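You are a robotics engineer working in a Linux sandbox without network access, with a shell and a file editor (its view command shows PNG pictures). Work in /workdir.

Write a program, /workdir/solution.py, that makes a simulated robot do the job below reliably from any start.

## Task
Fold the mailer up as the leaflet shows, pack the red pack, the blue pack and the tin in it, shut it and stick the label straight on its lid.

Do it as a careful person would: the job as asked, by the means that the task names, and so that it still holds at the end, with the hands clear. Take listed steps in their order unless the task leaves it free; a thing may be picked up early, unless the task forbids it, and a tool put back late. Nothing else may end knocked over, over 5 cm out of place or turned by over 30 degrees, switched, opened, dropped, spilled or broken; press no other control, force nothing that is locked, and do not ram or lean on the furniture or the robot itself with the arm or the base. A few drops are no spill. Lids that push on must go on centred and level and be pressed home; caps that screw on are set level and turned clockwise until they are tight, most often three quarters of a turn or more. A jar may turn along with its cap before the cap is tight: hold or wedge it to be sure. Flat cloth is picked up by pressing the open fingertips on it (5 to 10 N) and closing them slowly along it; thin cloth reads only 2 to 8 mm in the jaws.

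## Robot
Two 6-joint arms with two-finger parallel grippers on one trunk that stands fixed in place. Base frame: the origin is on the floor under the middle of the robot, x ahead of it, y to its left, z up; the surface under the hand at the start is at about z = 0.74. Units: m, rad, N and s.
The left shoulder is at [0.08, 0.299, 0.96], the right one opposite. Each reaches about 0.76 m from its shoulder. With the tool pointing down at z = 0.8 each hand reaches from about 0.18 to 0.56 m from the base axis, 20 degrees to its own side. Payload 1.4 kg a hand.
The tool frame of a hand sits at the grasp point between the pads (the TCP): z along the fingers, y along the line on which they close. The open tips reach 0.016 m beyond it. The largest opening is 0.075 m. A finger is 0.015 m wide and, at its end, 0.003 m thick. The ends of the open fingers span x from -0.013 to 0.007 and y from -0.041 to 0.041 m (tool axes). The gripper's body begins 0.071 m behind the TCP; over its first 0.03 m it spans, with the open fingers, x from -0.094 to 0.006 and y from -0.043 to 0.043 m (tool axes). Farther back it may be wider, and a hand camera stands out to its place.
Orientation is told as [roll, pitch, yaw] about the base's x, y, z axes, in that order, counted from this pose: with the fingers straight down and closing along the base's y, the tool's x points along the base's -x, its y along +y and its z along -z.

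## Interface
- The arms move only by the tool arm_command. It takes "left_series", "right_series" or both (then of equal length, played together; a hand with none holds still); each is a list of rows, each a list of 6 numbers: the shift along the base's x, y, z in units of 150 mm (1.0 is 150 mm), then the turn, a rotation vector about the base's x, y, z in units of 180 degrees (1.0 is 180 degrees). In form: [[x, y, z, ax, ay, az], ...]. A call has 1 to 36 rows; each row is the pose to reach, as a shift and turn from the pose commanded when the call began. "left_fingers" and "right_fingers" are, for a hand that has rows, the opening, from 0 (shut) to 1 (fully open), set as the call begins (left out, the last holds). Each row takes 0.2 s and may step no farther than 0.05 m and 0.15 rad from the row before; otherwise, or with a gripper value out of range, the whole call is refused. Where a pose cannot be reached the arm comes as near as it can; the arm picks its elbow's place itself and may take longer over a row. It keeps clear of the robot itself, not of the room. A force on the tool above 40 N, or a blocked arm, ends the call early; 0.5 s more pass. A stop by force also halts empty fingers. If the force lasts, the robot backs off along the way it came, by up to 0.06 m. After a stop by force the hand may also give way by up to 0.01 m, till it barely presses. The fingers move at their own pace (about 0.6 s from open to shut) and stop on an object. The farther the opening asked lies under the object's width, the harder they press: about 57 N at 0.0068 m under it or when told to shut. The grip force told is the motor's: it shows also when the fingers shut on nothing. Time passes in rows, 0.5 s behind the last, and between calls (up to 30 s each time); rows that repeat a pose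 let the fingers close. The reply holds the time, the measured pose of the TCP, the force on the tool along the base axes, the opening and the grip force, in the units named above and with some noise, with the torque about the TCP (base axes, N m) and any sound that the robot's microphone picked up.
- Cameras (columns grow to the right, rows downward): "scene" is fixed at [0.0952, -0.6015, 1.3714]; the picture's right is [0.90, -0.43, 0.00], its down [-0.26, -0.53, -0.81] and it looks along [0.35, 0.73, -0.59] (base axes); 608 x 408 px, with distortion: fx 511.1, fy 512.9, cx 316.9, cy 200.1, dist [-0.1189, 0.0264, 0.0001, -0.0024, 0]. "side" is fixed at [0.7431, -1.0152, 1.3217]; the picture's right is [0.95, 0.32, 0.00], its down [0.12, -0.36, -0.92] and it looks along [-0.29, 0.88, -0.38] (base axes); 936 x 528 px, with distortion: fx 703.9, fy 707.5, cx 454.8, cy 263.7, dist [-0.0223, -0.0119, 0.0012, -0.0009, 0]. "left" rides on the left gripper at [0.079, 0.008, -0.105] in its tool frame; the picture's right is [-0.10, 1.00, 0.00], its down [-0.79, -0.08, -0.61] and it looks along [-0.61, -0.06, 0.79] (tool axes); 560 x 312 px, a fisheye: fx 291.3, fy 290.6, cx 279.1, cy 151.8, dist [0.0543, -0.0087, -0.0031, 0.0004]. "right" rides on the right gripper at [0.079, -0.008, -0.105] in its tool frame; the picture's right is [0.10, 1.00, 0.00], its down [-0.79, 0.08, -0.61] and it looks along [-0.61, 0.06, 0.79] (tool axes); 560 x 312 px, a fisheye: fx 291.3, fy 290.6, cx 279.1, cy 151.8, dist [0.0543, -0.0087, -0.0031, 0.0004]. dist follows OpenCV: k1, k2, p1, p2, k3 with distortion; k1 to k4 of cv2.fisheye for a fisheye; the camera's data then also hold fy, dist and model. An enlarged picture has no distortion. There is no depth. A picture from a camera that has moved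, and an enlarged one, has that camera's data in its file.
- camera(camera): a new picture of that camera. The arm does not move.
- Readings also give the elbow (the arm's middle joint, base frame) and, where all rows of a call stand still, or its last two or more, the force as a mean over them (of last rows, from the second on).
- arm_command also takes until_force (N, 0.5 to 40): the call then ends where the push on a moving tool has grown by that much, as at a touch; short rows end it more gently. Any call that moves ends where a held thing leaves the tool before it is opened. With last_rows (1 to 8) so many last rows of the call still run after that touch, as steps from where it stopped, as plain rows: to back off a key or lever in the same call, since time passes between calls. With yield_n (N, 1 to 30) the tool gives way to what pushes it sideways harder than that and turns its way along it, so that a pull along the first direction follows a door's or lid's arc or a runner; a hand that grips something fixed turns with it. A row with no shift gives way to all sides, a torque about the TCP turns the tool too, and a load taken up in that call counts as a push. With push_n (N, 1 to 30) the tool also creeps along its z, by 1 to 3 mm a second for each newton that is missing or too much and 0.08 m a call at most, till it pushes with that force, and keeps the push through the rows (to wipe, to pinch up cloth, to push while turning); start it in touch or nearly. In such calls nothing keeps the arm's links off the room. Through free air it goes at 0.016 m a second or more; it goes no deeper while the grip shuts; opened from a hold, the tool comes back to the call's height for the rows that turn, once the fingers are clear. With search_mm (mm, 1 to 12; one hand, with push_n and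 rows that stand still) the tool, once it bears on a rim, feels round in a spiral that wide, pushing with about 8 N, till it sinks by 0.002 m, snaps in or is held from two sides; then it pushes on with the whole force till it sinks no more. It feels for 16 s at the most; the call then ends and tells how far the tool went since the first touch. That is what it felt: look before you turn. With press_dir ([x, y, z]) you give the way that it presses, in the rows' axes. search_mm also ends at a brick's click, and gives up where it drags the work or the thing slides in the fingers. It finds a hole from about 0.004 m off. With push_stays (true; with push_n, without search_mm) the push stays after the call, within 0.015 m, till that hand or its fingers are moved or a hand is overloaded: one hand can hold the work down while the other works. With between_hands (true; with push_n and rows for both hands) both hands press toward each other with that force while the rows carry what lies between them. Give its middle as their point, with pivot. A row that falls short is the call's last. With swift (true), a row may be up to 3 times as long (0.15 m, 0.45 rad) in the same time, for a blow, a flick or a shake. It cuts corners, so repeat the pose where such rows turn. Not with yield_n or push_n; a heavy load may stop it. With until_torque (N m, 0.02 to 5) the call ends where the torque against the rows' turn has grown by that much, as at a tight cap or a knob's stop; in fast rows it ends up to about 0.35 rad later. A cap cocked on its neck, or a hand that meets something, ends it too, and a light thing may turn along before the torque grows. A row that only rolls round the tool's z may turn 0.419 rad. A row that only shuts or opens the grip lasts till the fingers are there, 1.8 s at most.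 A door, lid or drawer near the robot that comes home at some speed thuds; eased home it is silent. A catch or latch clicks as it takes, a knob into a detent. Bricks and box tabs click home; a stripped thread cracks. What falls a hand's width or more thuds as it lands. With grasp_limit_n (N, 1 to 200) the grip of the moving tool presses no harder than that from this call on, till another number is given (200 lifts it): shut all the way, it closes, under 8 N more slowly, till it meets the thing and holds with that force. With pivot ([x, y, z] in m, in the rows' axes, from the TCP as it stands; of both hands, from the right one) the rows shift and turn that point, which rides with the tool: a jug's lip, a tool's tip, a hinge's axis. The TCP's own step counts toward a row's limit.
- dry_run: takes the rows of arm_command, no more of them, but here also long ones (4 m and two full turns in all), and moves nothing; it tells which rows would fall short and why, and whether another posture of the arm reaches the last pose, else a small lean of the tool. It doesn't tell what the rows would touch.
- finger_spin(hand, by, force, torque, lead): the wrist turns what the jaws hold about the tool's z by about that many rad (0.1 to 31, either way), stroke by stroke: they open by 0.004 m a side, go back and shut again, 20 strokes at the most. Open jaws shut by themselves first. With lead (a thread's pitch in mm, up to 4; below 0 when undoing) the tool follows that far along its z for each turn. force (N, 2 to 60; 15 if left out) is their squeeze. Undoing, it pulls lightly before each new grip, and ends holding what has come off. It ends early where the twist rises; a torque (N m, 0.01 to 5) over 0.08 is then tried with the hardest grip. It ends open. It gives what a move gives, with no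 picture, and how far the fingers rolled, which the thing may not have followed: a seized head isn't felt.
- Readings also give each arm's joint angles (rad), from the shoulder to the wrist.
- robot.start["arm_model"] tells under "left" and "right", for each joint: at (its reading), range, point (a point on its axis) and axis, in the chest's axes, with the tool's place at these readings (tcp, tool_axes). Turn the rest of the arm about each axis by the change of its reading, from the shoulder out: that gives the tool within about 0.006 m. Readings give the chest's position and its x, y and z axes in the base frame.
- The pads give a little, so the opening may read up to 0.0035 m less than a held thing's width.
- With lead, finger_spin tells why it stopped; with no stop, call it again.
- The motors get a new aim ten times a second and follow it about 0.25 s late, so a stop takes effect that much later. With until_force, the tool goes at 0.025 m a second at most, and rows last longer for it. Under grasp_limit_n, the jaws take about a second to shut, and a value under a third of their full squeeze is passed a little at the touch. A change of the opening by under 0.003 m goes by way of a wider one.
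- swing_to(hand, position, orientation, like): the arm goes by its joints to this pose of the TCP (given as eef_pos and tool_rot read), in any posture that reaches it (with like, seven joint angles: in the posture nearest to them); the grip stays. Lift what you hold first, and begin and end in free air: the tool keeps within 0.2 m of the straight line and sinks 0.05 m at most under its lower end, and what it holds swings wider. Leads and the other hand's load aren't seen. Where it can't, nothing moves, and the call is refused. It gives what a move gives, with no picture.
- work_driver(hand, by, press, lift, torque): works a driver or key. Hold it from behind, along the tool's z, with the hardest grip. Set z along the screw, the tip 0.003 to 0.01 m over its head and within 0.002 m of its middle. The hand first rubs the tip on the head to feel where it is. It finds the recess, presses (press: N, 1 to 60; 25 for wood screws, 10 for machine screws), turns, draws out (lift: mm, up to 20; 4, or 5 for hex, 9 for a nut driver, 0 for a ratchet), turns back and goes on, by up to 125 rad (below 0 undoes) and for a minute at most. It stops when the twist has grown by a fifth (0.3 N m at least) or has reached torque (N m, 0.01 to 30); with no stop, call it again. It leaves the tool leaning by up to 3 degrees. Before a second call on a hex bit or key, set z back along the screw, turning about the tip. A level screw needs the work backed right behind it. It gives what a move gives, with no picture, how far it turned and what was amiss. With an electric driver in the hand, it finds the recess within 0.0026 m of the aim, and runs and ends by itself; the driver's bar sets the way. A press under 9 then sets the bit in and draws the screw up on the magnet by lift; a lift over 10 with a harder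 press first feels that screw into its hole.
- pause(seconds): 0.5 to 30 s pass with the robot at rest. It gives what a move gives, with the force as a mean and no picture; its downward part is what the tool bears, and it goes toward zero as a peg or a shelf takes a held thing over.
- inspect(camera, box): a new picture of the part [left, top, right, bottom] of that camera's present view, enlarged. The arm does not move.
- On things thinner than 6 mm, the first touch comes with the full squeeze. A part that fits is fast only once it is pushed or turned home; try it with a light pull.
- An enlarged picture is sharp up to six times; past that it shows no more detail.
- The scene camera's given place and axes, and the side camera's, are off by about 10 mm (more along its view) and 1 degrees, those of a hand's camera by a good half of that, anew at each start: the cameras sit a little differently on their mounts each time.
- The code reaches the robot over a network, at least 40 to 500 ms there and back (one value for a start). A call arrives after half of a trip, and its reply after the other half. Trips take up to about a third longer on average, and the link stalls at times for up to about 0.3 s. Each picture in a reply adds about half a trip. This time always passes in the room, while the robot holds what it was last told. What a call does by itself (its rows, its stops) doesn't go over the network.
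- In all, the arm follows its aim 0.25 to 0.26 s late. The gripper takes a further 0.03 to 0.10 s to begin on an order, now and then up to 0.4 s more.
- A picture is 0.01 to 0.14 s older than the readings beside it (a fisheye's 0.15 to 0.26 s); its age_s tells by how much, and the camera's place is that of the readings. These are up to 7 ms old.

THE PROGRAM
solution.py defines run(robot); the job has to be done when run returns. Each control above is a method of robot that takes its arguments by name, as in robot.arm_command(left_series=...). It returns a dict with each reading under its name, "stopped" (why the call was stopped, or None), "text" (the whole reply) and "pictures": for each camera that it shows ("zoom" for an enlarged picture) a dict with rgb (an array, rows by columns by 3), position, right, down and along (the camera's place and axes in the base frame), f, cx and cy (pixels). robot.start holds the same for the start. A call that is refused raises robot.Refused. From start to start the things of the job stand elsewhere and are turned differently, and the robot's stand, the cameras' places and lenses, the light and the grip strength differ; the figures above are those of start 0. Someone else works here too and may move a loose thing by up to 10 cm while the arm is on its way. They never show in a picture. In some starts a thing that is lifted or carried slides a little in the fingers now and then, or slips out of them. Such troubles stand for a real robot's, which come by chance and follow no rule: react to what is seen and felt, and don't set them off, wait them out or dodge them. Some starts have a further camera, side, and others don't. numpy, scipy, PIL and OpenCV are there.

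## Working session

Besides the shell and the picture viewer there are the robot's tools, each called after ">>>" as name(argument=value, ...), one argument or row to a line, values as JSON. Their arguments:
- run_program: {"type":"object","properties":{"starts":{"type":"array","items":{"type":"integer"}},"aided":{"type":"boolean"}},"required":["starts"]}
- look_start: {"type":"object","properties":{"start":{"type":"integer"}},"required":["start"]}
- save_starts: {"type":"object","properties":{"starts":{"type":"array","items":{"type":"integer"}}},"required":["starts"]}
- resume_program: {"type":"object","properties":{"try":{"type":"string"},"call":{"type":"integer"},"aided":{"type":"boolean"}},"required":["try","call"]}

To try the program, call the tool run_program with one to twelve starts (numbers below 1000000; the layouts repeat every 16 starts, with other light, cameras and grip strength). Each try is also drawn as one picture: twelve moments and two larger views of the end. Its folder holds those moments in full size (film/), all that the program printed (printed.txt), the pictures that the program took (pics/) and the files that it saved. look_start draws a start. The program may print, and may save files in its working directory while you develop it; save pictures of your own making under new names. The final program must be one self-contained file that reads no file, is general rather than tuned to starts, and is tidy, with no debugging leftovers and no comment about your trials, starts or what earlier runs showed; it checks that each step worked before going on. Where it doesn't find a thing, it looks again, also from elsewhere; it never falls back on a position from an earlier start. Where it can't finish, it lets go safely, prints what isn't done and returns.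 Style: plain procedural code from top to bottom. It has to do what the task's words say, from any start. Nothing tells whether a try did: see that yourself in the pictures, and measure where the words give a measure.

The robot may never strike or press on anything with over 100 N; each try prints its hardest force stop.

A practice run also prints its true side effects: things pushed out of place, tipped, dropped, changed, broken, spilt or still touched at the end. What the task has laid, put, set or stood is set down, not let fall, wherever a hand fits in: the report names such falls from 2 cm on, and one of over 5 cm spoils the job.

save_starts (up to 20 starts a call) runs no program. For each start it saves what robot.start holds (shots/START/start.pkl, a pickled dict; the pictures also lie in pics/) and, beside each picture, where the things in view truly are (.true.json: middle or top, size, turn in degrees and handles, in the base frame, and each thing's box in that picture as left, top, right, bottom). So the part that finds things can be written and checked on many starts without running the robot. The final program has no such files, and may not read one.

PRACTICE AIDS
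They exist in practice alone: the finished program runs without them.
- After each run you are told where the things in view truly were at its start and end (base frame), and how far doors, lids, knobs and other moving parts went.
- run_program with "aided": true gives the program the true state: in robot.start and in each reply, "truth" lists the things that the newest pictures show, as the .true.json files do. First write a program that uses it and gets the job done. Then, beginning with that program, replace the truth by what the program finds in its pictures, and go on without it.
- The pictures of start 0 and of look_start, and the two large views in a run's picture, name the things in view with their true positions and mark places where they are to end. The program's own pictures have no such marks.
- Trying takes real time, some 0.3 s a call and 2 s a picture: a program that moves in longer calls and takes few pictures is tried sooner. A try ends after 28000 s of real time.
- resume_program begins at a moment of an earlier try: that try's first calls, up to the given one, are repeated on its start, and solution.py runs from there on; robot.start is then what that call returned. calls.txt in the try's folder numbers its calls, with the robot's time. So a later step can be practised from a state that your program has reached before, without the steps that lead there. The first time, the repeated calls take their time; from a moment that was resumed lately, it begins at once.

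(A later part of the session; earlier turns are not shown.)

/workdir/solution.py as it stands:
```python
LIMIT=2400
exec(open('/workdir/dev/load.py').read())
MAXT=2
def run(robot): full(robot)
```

```bash
cd /workdir; ./log 100 072_start10; ./log 100 072_start0
```

```text
 plan front plan left 19 [39 8 -1] [39 7 6] [39 7 -6] [39 7 -6]
 hold r at [-22.4 -72.1 4.6] aim [-20 -75 4] F [1 -4 19] box d(19 -3 -0.9) {}
 engaged 0.3 l at [-79.4 144.6 1.1] aim [-79 147 -0] F [0 9 6] box d(19 -3 -1.0) {}
 pried box d(18 -3 0.2) {feL:14 top L:1 inner L:1 feR:1 beR:-2 back:83}
 pinch front first 2.0
 turned l at [-46.7 110.5 50.8] aim [-54 111 46] F [-2 1 6] box d(22 -9 -4.0) z751 tilt 10 {front:48}
 pinch front second 2.4
 over r at [-24.6 -116.3 31.7] aim [-32 -122 22] F [-1 1 4] box d(31 9 1.0) z752 tilt 7 {front:142}
OBS 140 front carry err [0.7 1.2 -0.5] 0.97 backEL=-1/nan back=80/79 backER=-3/-3 frontEL=-3/-2 front=81/81 frontER=-1/nan
MARK raise_wall_front call 140 t=316.1 real=690
 plan side hold left 19 [39 8 -6] [37 10 0]
 pinch take 2.4
OBS 148 take err [1.6 2.5 0 ] 0.97 backEL=-0/-3 back=79/79 backER=-3/nan frontEL=-4/-2 front=90/90 frontER=-1/nan
 ear r at [40.8 -67.7 19.4] aim [40 -62 20] F [-3 -3 1] box d(19 -3 -0.4) {front:90 back:75 feL:-2 beR:153}
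 ear r at [-39.5 -64.4 17.7] aim [-39 -63 20] F [2 -1 -0] box d(20 -2 0.0) {front:90 back:74 feL:-2 top L:1 feR:162 beR:86}
OBS 160 nudge err [0.1 3.2 -0.3] 0.98 backEL=1/-3 back=87/86 backER=92/nan frontEL=-4/-2 front=89/90 frontER=92/91
MARK earsR call 160 t=375.9 real=835
 tilted l at [-55.9 48.4 33.5] aim [-57 47 32] F [1 -0 3] box d(20 -4 -1.3) z752 tilt 5 {front:90 back:84 feL:-2 beL:-3 outer L:2 top L:2 inner L:1}
 before wedge r at [-9.8 -205.2 5 ] aim [-10 -200 8] F [-1 -2 1] box d(18 3 -0.7) {front:91 back:84 feL:-2 beL:-3 outer L:1 top L:1 feR:91 outer R:5 top R:3 inner R:3}
 wedged r at [-11.6 -114.4 97.9] aim [-10 -120 93] F [0 -1 -0] box d(18 3 -0.7) {front:91 feL:-2 outer L:1 top L:1 feR:91 beR:86 outer R:70 top R:14 inner R:7 wing R:2 back:84}
 roll r at [-12.6 -78 41.5] aim [-10 -83 40] F [-2 -1 2] box d(18 3 -0.7) {back:84 outer R:88 top R:91 inner R:26}
 down r at [-10.1 -77 21.1] aim [-10 -84 22] F [-1 -1 3] box d(18 2 -0.7) {outer R:89 top R:94 inner R:55}
 [call 169] LEFT
 pinched 9.2 r at [-10.5 -91.5 20 ] aim [-10 -93 14] F [-2 -1 7] box d(17 -1 -0.7) {top R:79 inner R:102}
 [call 172] {heard:click click}
 pinched 8.8 r at [-9.4 -91.3 23.7] aim [-10 -93 14] F [-1 1 10] box d(17 -1 -0.7) {inner R:100}
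OBS 180 side roll err [1.9 0.9 0 ] 0.98 backEL=1/-3 back=86/85 backER=92/nan frontEL=-2/-2 front=93/91 frontER=92/90 outerR=88/nan topR=90/nan innerR=90/nan
MARK close_side_right call 180 t=414.4 real=944
OBS 189 side hold err [2.5 0.5 -0 ] 0.98 backEL=-2/nan back=86/85 frontEL=-2/-2
 plan side hold right 19 [37 10 0] [37 5 0]
 pinch take 2.4
OBS 199 take err [1.5 0.6 0.6] 0.99 backEL=-2/nan back=86/85 frontEL=-1/nan
 ear l at [39.4 66.2 18.8] aim [40 62 19] F [-1 2 -0] box d(19 -4 -0.7) {front:91 back:85 beL:159 top L:1 }
 ear l at [-41.7 62.1 18.7] aim [-39 63 20] F [-0 0 -0] box d(19 -4 -1.0) {front:91 feL:162 top L:1  back:85}
OBS 211 nudge err [0.8 0.6 -0.3] 0.98 backEL=92/nan back=91/89 frontEL=93/91
MARK earsL call 211 t=487.3 real=1105
 tilted r at [-60.1 -51.2 29.3] aim [-57 -47 32] F [1 1 1] box d(13 -7 -0.4) z749 tilt 5 {front:91 back:89 top L:1 inner L:1 }
 before wedge l at [-11.9 203 5.9] aim [-11 200 8] F [2 2 0] box d(14 -11 -1.0) {front:91 back:89 outer L:6 top L:3 inner L:3 }
 wedged l at [-11.7 114.5 94.4] aim [-11 120 93] F [2 2 -1] box d(14 -11 -1.3) {front:91 feL:91 outer L:70 top L:8 inner L:6 wing L:1 back:91}
 roll l at [-13.8 78.9 41 ] aim [-11 83 40] F [-3 2 4] box d(14 -11 -1.3) {top L:99 inner L:21 back:89}
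 down l at [-11.3 77.3 22.6] aim [-11 84 22] F [-1 1 2] box d(14 -10 -1.3) {top L:98 inner L:51}
 [call 220] LEFT
 [call 221] {heard:click click}
 pinched 9.6 l at [-9.9 88.8 19.3] aim [-11 93 14] F [-2 -0 10] box d(15 -8 -1.3) {inner L:100}
OBS 229 side roll err [1 1 0.4] 0.98 backEL=92/nan back=89/89 frontEL=93/90 outerL=91/nan topL=90/nan innerL=90/nan
MARK close_side_left call 229 t=520.6 real=1196
 plan side roll right 20 [36 4 0] [36 4 0]
OBS 239 side roll err [1.9 0.5 0.1] 0.98 back=89/89
 seen red pack [4.4 0.7 0.3]
 set down 41.6 l at [-3.8 -48 9.2] aim [2 -53 14] F [-2 2 1] box d(18 -2 -1.0) {}
 seen blue pack [1.1 -0.4 0.1]
 set down 41.6 l at [-1 55.9 11.8] aim [2 54 14] F [-0 0 3] box d(17 -3 1.0) {}
 go left 3 -5
 seen tin [-0.6 1.9 -0.7]
 go left 3 -1
 set down 48.4 l at [7.9 5 9.6] aim [12 1 10] F [-2 2 4] box d(16 -1 -0.9) {}
OBS 286 pack err [1.6 1.9 0.2] 0.95 back=89/89
 packed [(red pack array([0. -61. 13]) -3 0) (blue pack array([11. 58. 13]) -5 0) (tin array([12. 0. 12]) 5 0)]
MARK pack_all call 286 t=637.1 real=1407
 plan wing hold right 20 [36 5 0] [36 5 0]
 pinch take 2.4
OBS 295 take err [1.1 1.6 0.4] 0.97 back=90/89
 wing 11.6 l at [53.5 60.6 109.3] aim [51 59 108] F [3 1 -0] box d(19 -3 -1.1) {lid:2 wing L:161 back:88}
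OBS 303 wing err [1 0.6 0.1] 0.96 back=88/87 wingL=90/nan
MARK fold_wing_left call 303 t=678.0 real=1521
 roomiest wing hold right -3
OBS 311 wing hold err [1.2 0.3 -0.1] 0.96 back=88/87 wingL=92/91
 plan wing hold left 16 [36 5 0] [41 0 12]
 pinch take 2.4
OBS 321 take err [1.3 1.1 0.1] 0.97 back=88/87 wingL=90/91
 wing 11.6 r at [51.3 -57 104.9] aim [52 -59 108] F [3 -1 -1] box d(17 -7 -0.9) {lid:1 wing R:165 back:91}
OBS 329 wing err [1.2 1.5 0.3] 0.97 back=91/90 wingL=90/91 wingR=92/94
MARK fold_wing_right call 329 t=734.2 real=1666
 pinch crease 2.0
OBS 340 crease err [2 1.8 0.3] 0.96 back=92/91 wingL=90/91 wingR=92/94 lid=7/9 tuck=73/73
MARK creased call 340 t=758.4 real=1741
 handed l at [39.5 -5.3 169.1] aim [40 -8 169] F [2 -1 5] box d(17 -9 -0.1) {back:91 lid:11 tuck:67 wing L:91  wing R:93 front:90}
 pin r at [4.2 -92.1 62.4] aim [5 -93 63] F [0 -1 15] box d(17 -9 -0.1) {back:91 lid:12 tuck:65 wing L:91  wing R:93 front:90}
 steer l at [28.6 -4.1 159 ] aim [39 -8 159] F [1 -2 7] box d(17 -9 -0.1) {back:91 lid:17 tuck:76}
 steer l at [29 -2.3 154.8] aim [41 -8 151] F [-1 -1 8] box d(17 -9 -0.1) {back:91 lid:18 tuck:83}
 steer l at [4.6 -3.9 149.5] aim [29 -8 147] F [1 -1 6] box d(17 -9 -0.1) {back:91 lid:25 tuck:83}
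 steer l at [-11.7 -0.6 136.6] aim [11 -8 140] F [-1 -1 6] box d(17 -9 -0.1) {back:91 lid:37 tuck:83}
 steer l at [-37.7 0.4 108.1] aim [-9 -8 125] F [-1 -1 3] box d(17 -9 -0.1) {lid:58 tuck:73 back:91}
 steer l at [-27.9 5.9 98.7] aim [-24 -8 106] F [-2 0 2] box d(33 -12 -9.1) {lid:66 tuck:74 back:92}
 steer l at [-32.5 4.3 86.4] aim [-33 -8 89] F [-3 3 3] box d(33 -12 -9.1) {lid:73 tuck:78 back:92}
 steer l at [-34.5 -3.9 80.1] aim [-37 -8 73] F [-4 3 5] box d(33 -12 -9.1) {lid:73 tuck:89 back:91}
 pressed l at [-40.3 -22.6 80.3] aim [-56 -8 58] F [-2 3 15] box d(33 -12 -9.1) {front:90 lid:73 tuck:47 wing L:91  wing R:94 back:91}
OBS 367 tuck err [1.1 1.7 0.3] 0.98 back=92/136 wingL=90/91 wingR=92/93 lid=44/nan tuck=71/47
Trouble:the lid sprang open
 at tuck call 367 l at [-68.4 154.8 200 ] aim [-68 156 198] F [1 -1 -1] r at [46.2 -178.5 196.3] aim [46 -178 198] F [0 1 -1]
 box d(19 -3 -1.0) {tuck:47 wing L:91 wing R:93 back:136 front:91}
OBS 372 tuck err [1.4 1.8 0.2] 0.98 back=93/136 wingL=90/91 wingR=92/93 lid=43/nan tuck=70/47
Trouble:the right hand cannot reach [0.35 -0.06 0.86]
 at crease call 372 l at [-68.7 154.6 200.2] aim [-69 155 200] F [0 -0 -1] r at [46.4 -178.3 196.6] aim [46 -179 196] F [2 1 1]
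 box d(18 -3 -0.9) {tuck:47 wing L:91 wing R:93 back:136 front:91}
OBS 377 crease err [1.2 1.8 0.2] 0.98 back=93/136 wingL=90/91 wingR=92/93 lid=43/nan tuck=68/47
Trouble:the right hand cannot reach [0.34 -0.06 0.86]
 at crease call 377 l at [-68.3 154.6 201.3] aim [-68 155 200] F [-1 0 -0] r at [46.3 -178.2 196.7] aim [46 -178 197] F [2 1 0]
 box d(19 -3 -1.0) {tuck:47 wing L:91 wing R:93 back:136 front:91}
 tight:back first l/blue pack=4 front pry l/partner=2 bel/partner=0 pack l/pedestal=-8
05:50
 dragged l at [8.4 183.4 3.3] aim [0 182 3] F [2 -3 4]r at [-13.2 -200 2.7] aim [-0 -182 3] F [-2 -3 8] box d(7 -32 -5.1) {}
OBS 90 round err [-0.4 0 0.1] 0.98 
 seen blue pack [1.5 -1.4 0.4]
 aside blue pack [0.38 0.14]
 set down 41.5 l at [13.1 48.1 12.9] aim [12 48 7] F [-4 2 9] box d(-0 -1 0.7) {}
 dragged l at [8.6 179.5 3.2] aim [0 182 3] F [3 -3 5]r at [-11 -193.5 2.8] aim [-0 -182 3] F [-2 -5 8] box d(5 -12 -3.0) {}
OBS 112 round err [-0.9 0.3 0.1] 0.97 
 dragged l at [8.7 177.2 3.4] aim [0 182 3] F [4 -2 6]r at [-9.8 -190.9 3 ] aim [-0 -182 3] F [-2 -3 5] box d(4 -8 -2.6) {}
OBS 123 round err [-0.4 -0.4 0.3] 0.97 
 dragged l at [8.9 176.4 3.3] aim [0 182 3] F [4 -3 7]r at [-10.8 -192.2 2.8] aim [-0 -182 3] F [-4 -5 7] box d(4 -8 -2.4) {}
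OBS 134 round err [-0.7 -0.3 0.1] 0.97 
 dragged l at [9.1 177.4 3.4] aim [0 182 3] F [3 -3 6]r at [-11.8 -192.4 2.9] aim [-0 -182 3] F [-3 -5 8] box d(4 -7 -2.4) {}
OBS 145 round err [-0.9 -0.6 -0 ] 0.97 
 plan back plan left -7 [36 12 -3] [35 12 -6] [37 12 0] [39 10 -12]
 hold r at [-22.6 -75.1 4.2] aim [-20 -75 4] F [-0 -5 18] box d(-1 -0 0.6) {}
 engaged -0.0 l at [77.5 144 0.1] aim [78 146 -0] F [-1 10 5] box d(-1 -0 0.6) {}
 pried box d(2 -2 -1.5) {beL:14}
 pinch back first 2.3
 turned l at [47.3 108.7 43 ] aim [53 111 46] F [2 0 -0] box d(0 -10 3.0) z750 tilt 7 {back:51}
 pinch back second 2.0
 over r at [21.3 -106.1 42.8] aim [31 -122 22] F [-1 -3 10] box d(-33 5 7.0) z756 tilt 14 {back:133}
 pressed l at [-23.5 42.8 44.1] aim [-25 45 42] F [1 -0 9]r at [21.1 -113.3 25.9] aim [31 -122 22] F [1 3 5] box d(-32 1 4.2) z745 tilt 4 {back:143 lid:2 beL:-17 outer L:1 beR:-12 outer R:1}
OBS 188 back carry err [-0.2 1 -0.1] 0.98 backEL=-3/nan back=82/82 backER=1/1
MARK raise_wall_back call 188 t=326.5 real=686
 plan front plan left 11 [37 9 -7] [37 10 12] [37 10 12] [35 10 12]
 hold r at [-22.8 -72.4 5.2] aim [-20 -75 5] F [1 -4 15] box d(-1 -2 0.9) {}
 engaged -0.2 l at [-78.4 151.5 0.3] aim [-78 146 -0] F [0 11 8] box d(-1 -2 0.6) {}
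 pried box d(-2 -1 1.5) {feL:12 top L:1 inner L:1 feR:1 beR:1 back:81}
 pinch front first 2.0
 turned l at [-43.5 107.1 50.7] aim [-53 111 46] F [-0 -1 6] box d(-2 -12 -4.0) z750 tilt 9 {front:49}
 pinch front second 2.0
 over r at [-24.4 -117.2 34.8] aim [-32 -122 22] F [-3 -0 6] box d(12 0 1.0) z751 tilt 9 {front:139}
OBS 224 front carry err [-1 0.5 0 ] 0.97 backEL=-2/nan back=75/74 backER=2/1 frontEL=2/2 front=80/80 frontER=-0/1
MARK raise_wall_front call 224 t=407.9 real=863
 plan side hold left 18 [35 9 9] [35 15 18]
 pinch take 2.0
OBS 233 take err [2.1 1.8 -0.3] 0.97 backEL=-2/-2 back=75/75 backER=0/nan frontEL=2/2 front=89/89 frontER=1/1
 ear r at [40.5 -68 18.9] aim [40 -62 20] F [-2 -2 0] box d(-5 -2 1.7) {front:89 back:73 feL:2 feR:1 beR:153}
 ear r at [-38.8 -61.7 19 ] aim [-39 -63 20] F [-1 -1 1] box d(-4 -1 2.1) {front:89 back:73 feL:2 top L:1 feR:161 beR:87}
OBS 246 nudge err [-0 1.4 -0.7] 0.97 backEL=-2/-2 back=86/84 backER=92/nan frontEL=2/2 front=88/89 frontER=92/90
MARK earsR call 246 t=464.3 real=1001
 tilted l at [-55.2 46.3 33.4] aim [-56 47 32] F [0 -2 1] box d(-2 -2 0.8) z753 tilt 5 {front:90 back:84 feL:2 beL:-2 outer L:2 top L:2 feR:90}
 before wedge r at [-11.1 -205.2 3.8] aim [-10 -200 8] F [-0 -2 0] box d(-1 3 1.1) {front:90 back:83 feL:2 beL:-2 outer L:1 top L:1 outer R:8 top R:5 inner R:4}
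 wedged r at [-13.3 -114 95.1] aim [-10 -120 93] F [-0 -2 -1] box d(-1 3 1.1) {front:90 feL:2 outer L:1 top L:1 beR:87 outer R:75 top R:7 inner R:6 wing R:2 back:83}
 roll r at [-13.1 -72.4 63.9] aim [-10 -83 40] F [-6 -3 14] box d(-1 2 1.1) {back:83 top R:68 inner R:13}
 down r at [-12.9 -77.4 59.1] aim [-10 -84 22] F [-9 -4 18] box d(-1 2 1.1) {inner R:11}
 pinched 11.3 r at [-9.2 -87.6 59.1] aim [-10 -92 14] F [-8 -4 22] box d(-1 2 1.1) {inner R:13}
 pinched 8.7 r at [-7 -87.7 60.9] aim [-10 -92 14] F [-7 -3 23] box d(-1 2 1.1) {top R:90 inner R:5}
 pinched 12.2 r at [-5.6 -87.7 57.7] aim [-10 -92 14] F [-6 -2 22] box d(-1 2 1.4) {top R:99 inner R:19}
 pinched 13.3 r at [-1.8 -87.8 45.2] aim [-10 -92 14] F [-3 -2 16] box d(-1 2 1.4) {top R:94 inner R:66}
 pinched 12.8 r at [-2.8 -86.9 29.6] aim [-10 -92 14] F [-1 -1 12] box d(-1 2 1.1) {top R:73 inner R:99}
 pinched 8.7 r at [-4.8 -90.6 26 ] aim [-10 -92 14] F [-1 -1 9] box d(-1 0 0.9) {top R:69 inner R:111}
OBS 272 side roll err [-0.1 -0.2 0.9] 0.96 backEL=-2/-2 back=87/84 backER=92/nan frontEL=2/2 front=91/90 frontER=92/90 outerR=90/nan topR=90/nan innerR=90/105
MARK close_side_right call 272 t=508.7 real=1122
OBS 280 side hold err [1 0.1 -0.3] 0.96 backEL=-1/-2 back=86/85 frontEL=1/2
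 plan side hold right 15 [35 15 18] [43 10 18]
 [call 282] {left hand out of reach approached as far as the arm can:"row 18 (row 18:the arm would meet the robots body; short by 0.007 m and 0.052 rad)"}
 seen blue pack [-33 0.8 0.3]
 roomiest aside left -4
 seen blue pack [-0.7 0.3 0.3]
 [call 294] {left hand out of reach approached as far as the arm can:"row 10 (row 10:the arm would meet the robots body; short by 0.01 m and 0.0 rad)"}
 seen blue pack [-32.3 0.8 0.3]
 roomiest aside left -3
 seen blue pack [-0.7 -0.4 0.3]
 [call 306] {left hand out of reach approached as far as the arm can:"row 10 (row 10:the arm would meet the robots body; short by 0.01 m and 0.0 rad)"}
 seen blue pack [-33 0.8 0.3]
 roomiest aside left -4
 seen blue pack [-0.7 0.3 0.3]
Trouble:the blue pack could not be picked up
 at aside call 316 l at [37.7 100 198.1] aim [38 100 199] F [-2 0 -1] r at [-28.6 -236.2 201.9] aim [-29 -236 198] F [1 0 -1]
 box d(-4 -0 1.1) {back:84 lid:1 feL:2 beL:-2 outer L:1 top L:1 top R:70 wing R:1 front:91}
OBS 322 aside err [0.8 -0.1 -0.3] 0.96 backEL=-1/-2 back=86/85 frontEL=1/2
 plan side hold right 15 [35 15 18] [43 10 18]
 [call 324] {left hand out of reach approached as far as the arm can:"row 18 (row 18:the arm would meet the robots body; short by 0.007 m and 0.052 rad)"}
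 seen blue pack [-33.6 1.4 0.3]
 roomiest aside left -5
 seen blue pack [-0.1 0.3 0.3]
 [call 336] {left hand out of reach approached as far as the arm can:"row 10 (row 10:the arm would meet the robots body; short by 0.01 m and 0.0 rad)"}
 seen blue pack [-32.3 0.8 0.3]
 roomiest aside left -4
 seen blue pack [-0.7 0.3 0.3]
 [call 348] {left hand out of reach approached as far as the arm can:"row 11 (row 11:the arm would meet the robots body; short by 0.008 m and 0.0 rad)"}
 seen blue pack [-34.9 2 -86.4]
 roomiest aside left -9
 go left 4 -6
 seen blue pack [0.9 17.8 88.9]
Trouble:the blue pack could not be picked up
 at aside call 359 l at [26.7 32 49.3] aim [27 34 47] F [0 -1 0] r at [-27.6 -236.5 205.5] aim [-28 -236 202] F [0 -0 0]
 box d(19 0 -8.9) {front:80 back:75 lid:-1 feL:2 beL:-2 top L:1 wing L:-1 beR:85}
OBS 367 aside err [-5.3 -2.7 0.6] 0.95 backEL=-6/-2 back=73/75 frontEL=-2/2
 SUBSTITUTED
 plan side hold right 15 [37 16 8] [39 7 6]
 seen blue pack [-12.8 2.1 1.2]
 aside blue pack [0.58 0.26]
 set down 41.8 l at [211.2 71.6 4.3] aim [213 71 8] F [-0 1 4] box d(-25 7 -9.2) z761 tilt 20 {}
 pinch take 0.0
Trouble:the right hand missed the card
 at take call 383 l at [-14.5 144.7 198.1] aim [-14 144 199] F [0 1 1] r at [-54 -40.6 34.2] aim [-57 -44 27] F [0 1 3]
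 box d(-19 4 -7.2) {front:80 back:72 wing L:-2 feR:89 beR:76 outer R:44 top R:54 inner R:61 wing R:1}
 tight:aside l/pedestal=-5 back first l/room=0 back first l/tin=3 back over l/blue pack=-0 side hold l/blue pack=8
05:50
```

```bash
cd /workdir; ./log 300 072_start10 | head -28; ./log 300 072_start0 | head -20
```

```text
137 146 188 162 135 216 153 200 246 168 226 142 167 248 223 205 arms rms 1.09
MARK survey call 57 t=106.9 real=192
gauge [-20.05 4.13 0.75]
 seen tin [9.9 5.2 -0.7]
 seen red pack [39.3 -55.7 -85.7]
 seen blue pack [-10.4 2.8 0.2]
 seen label [1.4 1.6 1.3]
edge 0.22000000000000006 foot 0.7000000000000006
MARK survey call 57 t=106.9 real=192
 round left 45 [33.56 7.14 8.35] [33.56 7.14 8.35]
 plan back plan left 15 [34 7 8] [33 7 6] [33 7 6] [39 7 0]
 hold r at [-21.7 -74.5 4.9] aim [-20 -75 4] F [-1 -5 21] box d(20 -4 -0.7) {}
 engaged 0.1 l at [79.1 143.9 1 ] aim [77 147 -0] F [2 7 1] box d(20 -4 -1.4) {}
 pried box d(22 -6 -2.3) {beL:16}
 pinch back first 2.4
 turned l at [48 111 42.4] aim [53 111 46] F [2 0 1] box d(22 -8 2.0) z747 tilt 4 {back:54}
 pinch back second 2.0
 over r at [24.3 -111 35.5] aim [31 -122 22] F [-0 -0 7] box d(-1 5 2.0) z751 tilt 7 {back:140}
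 pressed l at [-25.4 45.3 43.9] aim [-26 45 42] F [1 0 11]r at [26.3 -116.1 28.9] aim [31 -122 22] F [0 2 7] box d(1 2 0.3) z743 tilt 1 {back:145 lid:14 beL:-22 beR:-16 outer R:1}
OBS 101 back carry err [1.3 1.1 0.2] 0.98 backEL=-1/nan back=84/83 backER=-4/-2
MARK raise_wall_back call 101 t=218.0 real=474
 plan front plan left 19 [39 8 -1] [39 7 6] [39 7 -6] [39 7 -6]
 hold r at [-22.4 -72.1 4.6] aim [-20 -75 4] F [1 -4 19] box d(19 -3 -0.9) {}
 engaged 0.3 l at [-79.4 144.6 1.1] aim [-79 147 -0] F [0 9 6] box d(19 -3 -1.0) {}
 pried box d(18 -3 0.2) {feL:14 top L:1 inner L:1 feR:1 beR:-2 back:83}
 pinch front first 2.0
 turned l at [-46.7 110.5 50.8] aim [-54 111 46] F [-2 1 6] box d(22 -9 -4.0) z751 tilt 10 {front:48}
 pinch front second 2.4
227 201 215 267 189 203 220 165 242 169 169 147 170 173 181 221 arms rms 0.9
MARK survey call 57 t=91.6 real=170
gauge [-0.05 1.01 -0.82]
 seen tin [0.4 5 0.8]
 seen red pack [12.5 -0.2 -3.1]
 seen blue pack [11.5 0.7 -5.8]
 seen label [-3.6 3.2 0.8]
edge 0.18500000000000003 foot 0.6650000000000005
MARK survey call 57 t=91.6 real=170
 round left 9 [35.12 -1.4 -12.22] [35 12.5 0 ]
 seen blue pack [2 0.7 -0.8]
 aside blue pack [0.6 0.28]
 set down 41.5 l at [170.2 337.4 3.3] aim [176 339 8] F [-3 -2 2] box d(0 -1 1.2) {}
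 seen red pack [-0.2 -1.4 0 ]
 aside red pack [0.46 0.4 ]
 set down 41.5 l at [12.1 425.4 7 ] aim [14 427 7] F [-0 -0 2] box d(0 -1 1.2) {}
 dragged l at [8.4 183.4 3.3] aim [0 182 3] F [2 -3 4]r at [-13.2 -200 2.7] aim [-0 -182 3] F [-2 -3 8] box d(7 -32 -5.1) {}
OBS 90 round err [-0.4 0 0.1] 0.98 
 seen blue pack [1.5 -1.4 0.4]
 aside blue pack [0.38 0.14]
```

View /workdir/runs/072_start0/film.png

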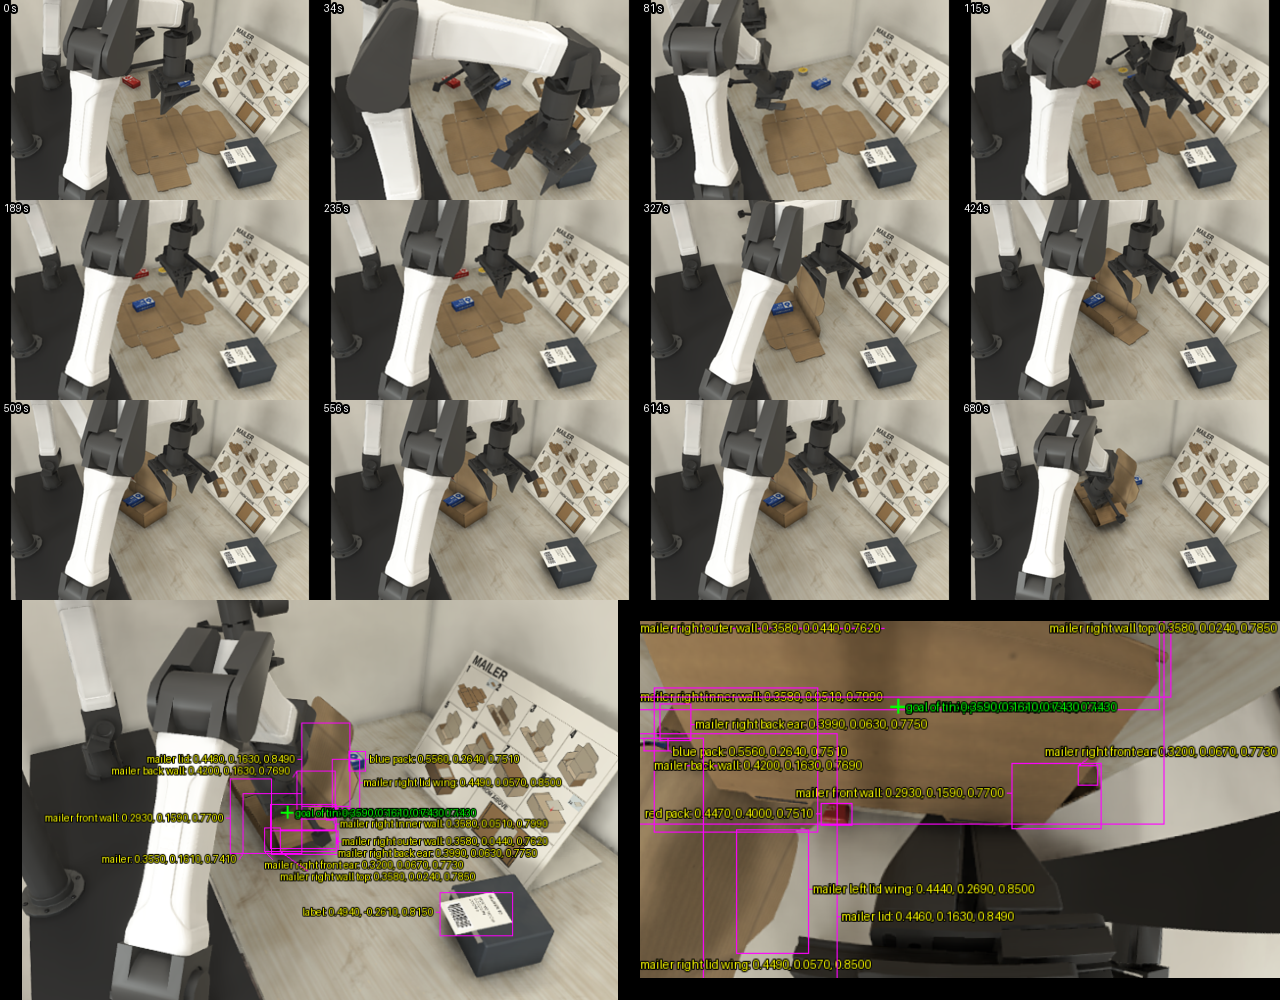

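View /workdir/runs/072_start10/myfilm0.jpg

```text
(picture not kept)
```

```bash
cd /workdir; ./log 30 068; ./log 22 067; for r in 060 061 062 063 064; do echo == $r; ./log 9 $r; done; grep -n "tuck_in" -A28 runs/068*/solution.py | head -60
```

```text
observe box d(-5 0 0.6) {front:91 back:87 wing L:1 inner R:99}
 wing r at [54.3 -58.9 108.6] aim [56 -60 110] F [-2 -1 -0] box d(-1 3 1.0) {lid:-3 wing R:134 back:91}
 wing 11.9 r at [52.9 -57.5 109.1] aim [52 -59 108] F [4 -1 0] box d(-1 3 1.0) {lid:2 wing R:163 back:89}
observe box d(-1 3 0.8) {wing L:1 wing R:94 back:89}
 carried r at [-52.6 -41 29.4] aim [-57 -44 27] F [2 2 1] box d(2 5 1.0) z743 tilt 1 {front:90 back:89 wing R:94}
observe box d(2 5 1.0) z743 tilt 2 {front:90 back:89 wing R:94}
 wing l at [54.1 59.6 108.1] aim [56 60 110] F [-3 1 0] box d(-1 3 0.6) tilt 1 {lid:-3 wing L:133 back:92}
 wing 11.8 l at [53 57.4 108.7] aim [52 59 108] F [3 0 1] box d(-1 3 0.6) {lid:1 wing L:163 back:89}
observe box d(-1 3 0.3) {front:88 wing L:94  back:89}
 crease l at [20.9 48.6 172.3] aim [23 48 171] F [-1 3 4] box d(-2 2 0.9) {lid:7 tuck:74 back:89}
observe box d(-2 2 0.9) {front:89 lid:7 tuck:75 wing L:94  wing R:94 back:89}
MARK creased call 314 t=684.5 real=146
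 landed r at [38.3 7.7 172.4] aim [40 8 170] F [5 1 6] box d(-1 3 0.6) {back:89 lid:7 tuck:75 wing L:94 wing R:94}
 handed r at [36 7.4 171.2] aim [40 8 170] F [2 0 6] box d(-1 3 0.6) {back:89 lid:8 tuck:75 wing L:94 wing R:94}
 pin l at [4 93.8 61.2] aim [5 93 63] F [-1 1 13]r at [34.8 7.2 170.9] aim [40 8 170] F [2 -1 5] box d(-1 3 0.6) {back:89 lid:9 tuck:74  wing L:94 wing R:94 front:89}
 steer r at [24.8 6.9 155.7] aim [39 8 158] F [2 3 6] box d(-1 3 0.6) {back:90 lid:15 tuck:91}
 steer r at [34.7 4.5 141.2] aim [42 8 150] F [2 2 4] box d(-1 3 0.6) {back:90 lid:5 tuck:120}
 steer r at [28.2 7.1 137.8] aim [29 8 148] F [4 1 3] box d(-1 3 0.6) {back:91 lid:9 tuck:135}
 steer r at [12.6 5.7 133.7] aim [11 8 141] F [4 0 2] box d(-4 2 -1.4) {back:91 lid:18 tuck:134}
 steer r at [-6 6 120.1] aim [-9 8 127] F [3 1 2] box d(-5 2 -1.4) {lid:33 tuck:134 back:91}
 steer r at [-18.7 5.9 107.2] aim [-25 8 108] F [2 1 1] box d(-5 2 -1.4) {lid:46 tuck:133 back:91}
 steer r at [-27.3 6.5 93.5] aim [-33 8 90] F [3 0 2] box d(-5 2 -1.4) {lid:56 tuck:132 back:92}
 steer r at [-35 7.2 74.4] aim [-38 8 74] F [2 1 4] box d(-5 2 -1.4) {lid:71 tuck:128 back:91}
 steered l at [4.1 93.3 60.8] aim [5 93 63] F [-0 1 13] box d(-5 2 -1.4) {front:89 lid:72 tuck:127 wing L:94 wing R:94 back:91}
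 off r at [-46.1 6.2 81.3] aim [-45 9 85] F [-2 -2 1] box d(-5 2 -1.4) {front:89 lid:74 tuck:101 wing L:94 wing R:94 back:91}
 pressed r at [-50.5 9 56.6] aim [-55 9 59] F [0 -0 8] box d(-5 2 -1.4) {front:89 lid:91 tuck:88 wing L:94 wing R:94 back:-269}
observe box d(-5 2 -1.5) {wing L:94  wing R:94 back:-178 front:89}
observe box d(-2 3 0.6) {wing L:94  wing R:94 back:-178 front:89}
MARK shut call 357 t=750.4 real=244
 tight:tuck r/pedestal=1
05:52
observe box d(-1 2 0.2) {front:90 wing L:94 back:89}
 crease l at [21 49.3 172.2] aim [23 48 171] F [-1 2 3] box d(-2 3 1.0) {lid:6 tuck:75 back:89}
observe box d(-2 3 1.0) {front:90 lid:6 tuck:75 wing L:94 wing R:94 back:89}
MARK creased call 314 t=684.0 real=130
 landed r at [7.8 5.8 176.6] aim [11 8 175] F [-1 -2 7] box d(-1 3 0.6) {back:89 lid:6 tuck:77 wing L:94 wing R:94}
 handed r at [7.8 5.9 170.1] aim [11 8 175] F [0 -1 5] box d(-1 3 0.6) {back:89 lid:6 tuck:87 wing L:94 wing R:94}
 pin l at [3.7 95.2 60.4] aim [5 94 63] F [0 1 14]r at [7.1 5.6 168.9] aim [11 8 175] F [-0 -0 3] box d(-1 3 0.6) {back:89 lid:6 tuck:88  wing L:94 wing R:94 front:90}
 steer r at [-3.3 6.3 158.8] aim [-2 8 166] F [1 1 3] box d(-1 3 0.6) {back:89 lid:13 tuck:95}
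 steer r at [-4 6.3 159.4] aim [-15 8 152] F [4 1 4] box d(-1 3 0.6) {back:90 lid:12 tuck:95}
 steer r at [-13.5 8 142.6] aim [-19 8 141] F [2 1 4] box d(-1 3 0.6) {back:91 lid:16 tuck:109}
 steer r at [-31.3 -0.1 108.2] aim [-23 8 130] F [-0 -1 0] box d(-1 3 0.6) {lid:0 tuck:60 back:91}
 steer r at [-25 12 119.4] aim [-30 8 117] F [-0 -1 1] box d(-1 3 0.6) {lid:0 tuck:58 back:91}
 steer r at [-33.3 9.6 104.1] aim [-38 8 102] F [1 0 2] box d(-1 3 0.6) {lid:0 tuck:58 back:91}
 steer r at [-39.4 6.7 90.3] aim [-42 8 89] F [0 -1 2] box d(-1 3 0.6) {lid:0 tuck:58 back:91}
 steer r at [-44.9 9.8 75.5] aim [-46 8 75] F [1 -0 0] box d(-1 3 0.6) {lid:0 back:91}
 steer r at [-49.1 9.4 59.1] aim [-48 8 61] F [-1 -1 1] box d(-1 3 0.6) {lid:0 back:91}
 steered l at [3.8 94.9 60.4] aim [5 94 63] F [0 1 15] box d(-1 3 0.6) {front:90  wing L:94 back:91}
 off r at [-23.1 -2.9 95.8] aim [-22 -0 97] F [-0 -0 1] box d(-1 2 0.6) {front:89 tuck:58  wing L:94 wing R:94 back:91}
 pressed r at [-43.1 -13.1 45.7] aim [-31 -0 64] F [1 0 3] box d(-1 2 0.3) {front:89  wing L:94 back:91}
observe box d(-1 2 0.3) {tuck:58 wing L:94 wing R:94 back:92}
MARK shut call 350 t=737.2 real=210
 tight:
05:52
== 060
 tuck l at [-9.3 24.5 120.3] aim [-39 25 98] F [2 0 3]r at [-12.2 -37 109.5] aim [-5 -35 117] F [3 1 1] box d(-78 -9 14.6) {back:91 lid:10 tuck:37 wing L:88 wing R:86}
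 tuck l at [-25 24.2 84.8] aim [-49 25 66] F [0 -0 2]r at [-27.4 -40.4 84.3] aim [-21 -35 94] F [3 2 -1] box d(-118 -21 26.6) {back:91 lid:4 tuck:37 wing L:87 wing R:86}
 left off r at [-30.5 -40.6 83.5] aim [-21 -35 94] F [0 1 1] box d(-127 -21 30.6) z746 tilt 10 {back:91 lid:3 wing L:87 wing R:86}
 pressed r at [-32.8 -42.9 49.2] aim [-29 -35 61] F [-0 0 1] box d(-128 -21 31.6) z745 tilt 9 {back:91 lid:3 wing L:87 wing R:86}
 pressed r at [-36.6 -52.3 35.5] aim [-29 -35 61] F [-1 -1 1] box d(-132 -23 30.6) z744 tilt 8 {back:91 lid:3 wing L:87 wing R:86}
observe box d(-132 -23 30.8) {lid:2 tuck:37 wing L:87 wing R:86 back:91}
observe box d(-1 2 0.6) {lid:2 tuck:37 wing L:87 wing R:86 back:91}
MARK shut call 358 t=753.4 real=266
 tight:tuck l/pedestal=-6
05:52
== 061
 tuck r at [15.3 -15.9 174.7] aim [17 -15 175] F [1 -2 5] box d(-1 2 0.6) {back:90 lid:5 tuck:77 wing L:79 wing R:85}
 tuck l at [64.4 32.7 148.1] aim [59 30 150] F [2 -0 1]r at [18.1 -15.7 170.7] aim [18 -15 164] F [1 -0 6] box d(-1 2 0.6) {back:90 lid:4 tuck:87 wing L:79 wing R:85}
 tuck l at [63.2 32.1 148.7] aim [59 30 150] F [5 0 1]r at [21.2 -16.9 156.8] aim [22 -15 152] F [-1 -0 5] box d(-1 2 0.6) {back:90 lid:4 tuck:116 wing L:79 wing R:85}
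 tuck l at [39.5 30.1 144.3] aim [40 30 148] F [2 0 -0]r at [5 -17.3 146.9] aim [3 -15 143] F [-0 -0 5] box d(-1 2 0.6) {front:90 back:90 lid:14 tuck:122 wing L:79 wing R:85}
 tuck l at [23.9 29 138.2] aim [14 30 139] F [5 -1 1]r at [-11.9 -16 133.7] aim [-21 -15 124] F [-1 -1 4] box d(-1 2 0.6) {front:90 back:91 lid:24 tuck:125 wing L:80 wing R:85}
 tuck l at [8.2 29.7 122.2] aim [-10 30 122] F [5 0 2]r at [-27.2 -13.4 110.2] aim [-39 -15 97] F [-2 -0 4] box d(-14 6 11.6) {front:90 back:91 lid:28 tuck:135 wing L:82 wing R:85}
 tuck l at [-23.5 34.8 89.5] aim [-27 30 97] F [1 1 1]r at [-33.5 -20.3 70.4] aim [-49 -15 66] F [-0 -0 1] box d(-53 -11 43.6) {front:90 back:91 lid:12 tuck:102 wing L:79 wing R:85}
TROUBLE [tuck] slid
 tight:
05:52
== 062
 tuck l at [25.7 6.5 129.8] aim [6 11 127] F [5 -0 2]r at [-15.6 3.5 125.9] aim [-28 -3 108] F [-0 -1 4] box d(-2 4 0.6) {front:90 back:86 lid:34 tuck:123 wing L:82 wing R:85}
 tuck l at [22.9 5.9 118.3] aim [-13 11 105] F [6 1 3]r at [-18.7 6.6 105.7] aim [-41 -3 78] F [-4 -3 8] box d(-7 5 1.6) {front:90 back:86 lid:35 tuck:137 wing L:83 wing R:85}
 left off l at [-3.1 8.9 110.4] aim [-13 11 105] F [2 1 2] box d(-40 -2 13.6) {front:90 back:88 lid:29 tuck:108 wing L:82 wing R:85}
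 pressed l at [-21.7 18.9 59.1] aim [-25 11 71] F [1 1 1] box d(-74 -15 33.6) {front:90 back:88 lid:9 tuck:108 wing L:82 wing R:85}
 pressed l at [-27.9 24.1 47 ] aim [-25 11 71] F [2 1 1] box d(-76 -17 36.6) {front:90 back:88 lid:8 tuck:101 wing L:82 wing R:85}
observe box d(-72 -22 44.6) {lid:13 tuck:69 wing L:82 wing R:85 back:88 front:90}
observe box d(0 3 0.6) {front:90 lid:13 tuck:69 wing L:82 wing R:85 back:88}
MARK shut call 353 t=751.9 real=329
 tight:tuck r/partner=-2 tuck l/partner=-9
05:52
== 063
 tuck l at [-7.6 9.6 115.8] aim [-10 11 119] F [3 -0 2]r at [-41.4 -8.9 90.2] aim [-42 -3 96] F [-2 -0 0] box d(12 7 6.6) {front:90 back:91 lid:55 tuck:98 wing L:96 wing R:96}
 tuck l at [-20.3 9.9 93.9] aim [-27 11 94] F [1 -1 2]r at [-43.8 -8.1 63.2] aim [-51 -3 64] F [-1 1 2] box d(18 9 9.6) {front:90 lid:70 tuck:89 wing L:96 wing R:96 back:91}
 left off l at [-21.4 10.1 93 ] aim [-27 11 94] F [1 1 1] box d(17 9 9.6) {front:90 back:91 lid:71 tuck:64 wing L:96 wing R:96}
 pressed l at [-23.5 6.6 86.7] aim [-34 11 59] F [1 6 15] box d(17 5 9.6) {front:90 back:91 lid:74 tuck:64 wing L:97 wing R:96}
 pressed l at [-24.1 6.3 85.8] aim [-34 11 59] F [-1 5 17] box d(17 5 9.6) {front:90 back:91 lid:74 tuck:64 wing L:102 wing R:96}
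observe box d(-4 13 5.4) {tuck:64 wing L:97 wing R:96 back:136 front:89}
observe box d(-2 3 0.6) {lid:45 tuck:64 wing L:97 wing R:96 back:91}
MARK shut call 348 t=741.0 real=297
 tight:tuck r/partner=-0 tuck l/partner=-7
05:52
== 064
 tuck l at [36.2 3.4 96 ] aim [37 6 102] F [5 -1 0]r at [-36.7 -1.2 129.7] aim [-33 -0 129] F [0 1 3] box d(4 4 1.6) {front:89 back:89 lid:44 tuck:77 wing L:93 wing R:94}
 tuck l at [25.3 2.7 89.4] aim [27 6 95] F [2 -0 2]r at [-42.4 -3.1 94.5] aim [-39 -0 99] F [-3 -0 3] box d(13 4 3.6) {front:89 back:89 lid:62 tuck:84 wing L:93 wing R:94}
 tuck l at [19.3 3.8 74.6] aim [16 6 82] F [1 -1 2]r at [-46.4 -2.7 64.5] aim [-48 -0 66] F [-2 -0 2] box d(16 4 4.6) {front:89 back:89 lid:78 tuck:75 wing L:93 wing R:94}
 right off l at [13 4.5 63.7] aim [10 6 64] F [0 2 8] box d(15 5 4.6) {front:89 back:91 lid:86 tuck:45 wing L:93 wing R:94}
 pressed r at [-44.6 -30.9 64.1] aim [-40 -30 62] F [-0 -1 7] box d(15 5 4.6) {front:89 back:91 lid:86 tuck:39 wing L:93 wing R:94}
observe box d(15 4 5.4) {tuck:45 wing L:93 wing R:94 back:145 front:89}
observe box d(-2 3 0.6) {tuck:45 wing L:93 wing R:94 back:145 front:89}
MARK shut call 349 t=745.4 real=305
 tight:tuck r/partner=-3 tuck l/partner=-4
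05:52
10:        tuck_in();stand_by('right');stand_by('left');observe();snap();S['reply']=S['robot'].pause(seconds=5);observe();mark('shut')
11-    except Trouble as e: print('TROUBLE',STEP,e);snap()
12-    worst();quiet();quiet()
```

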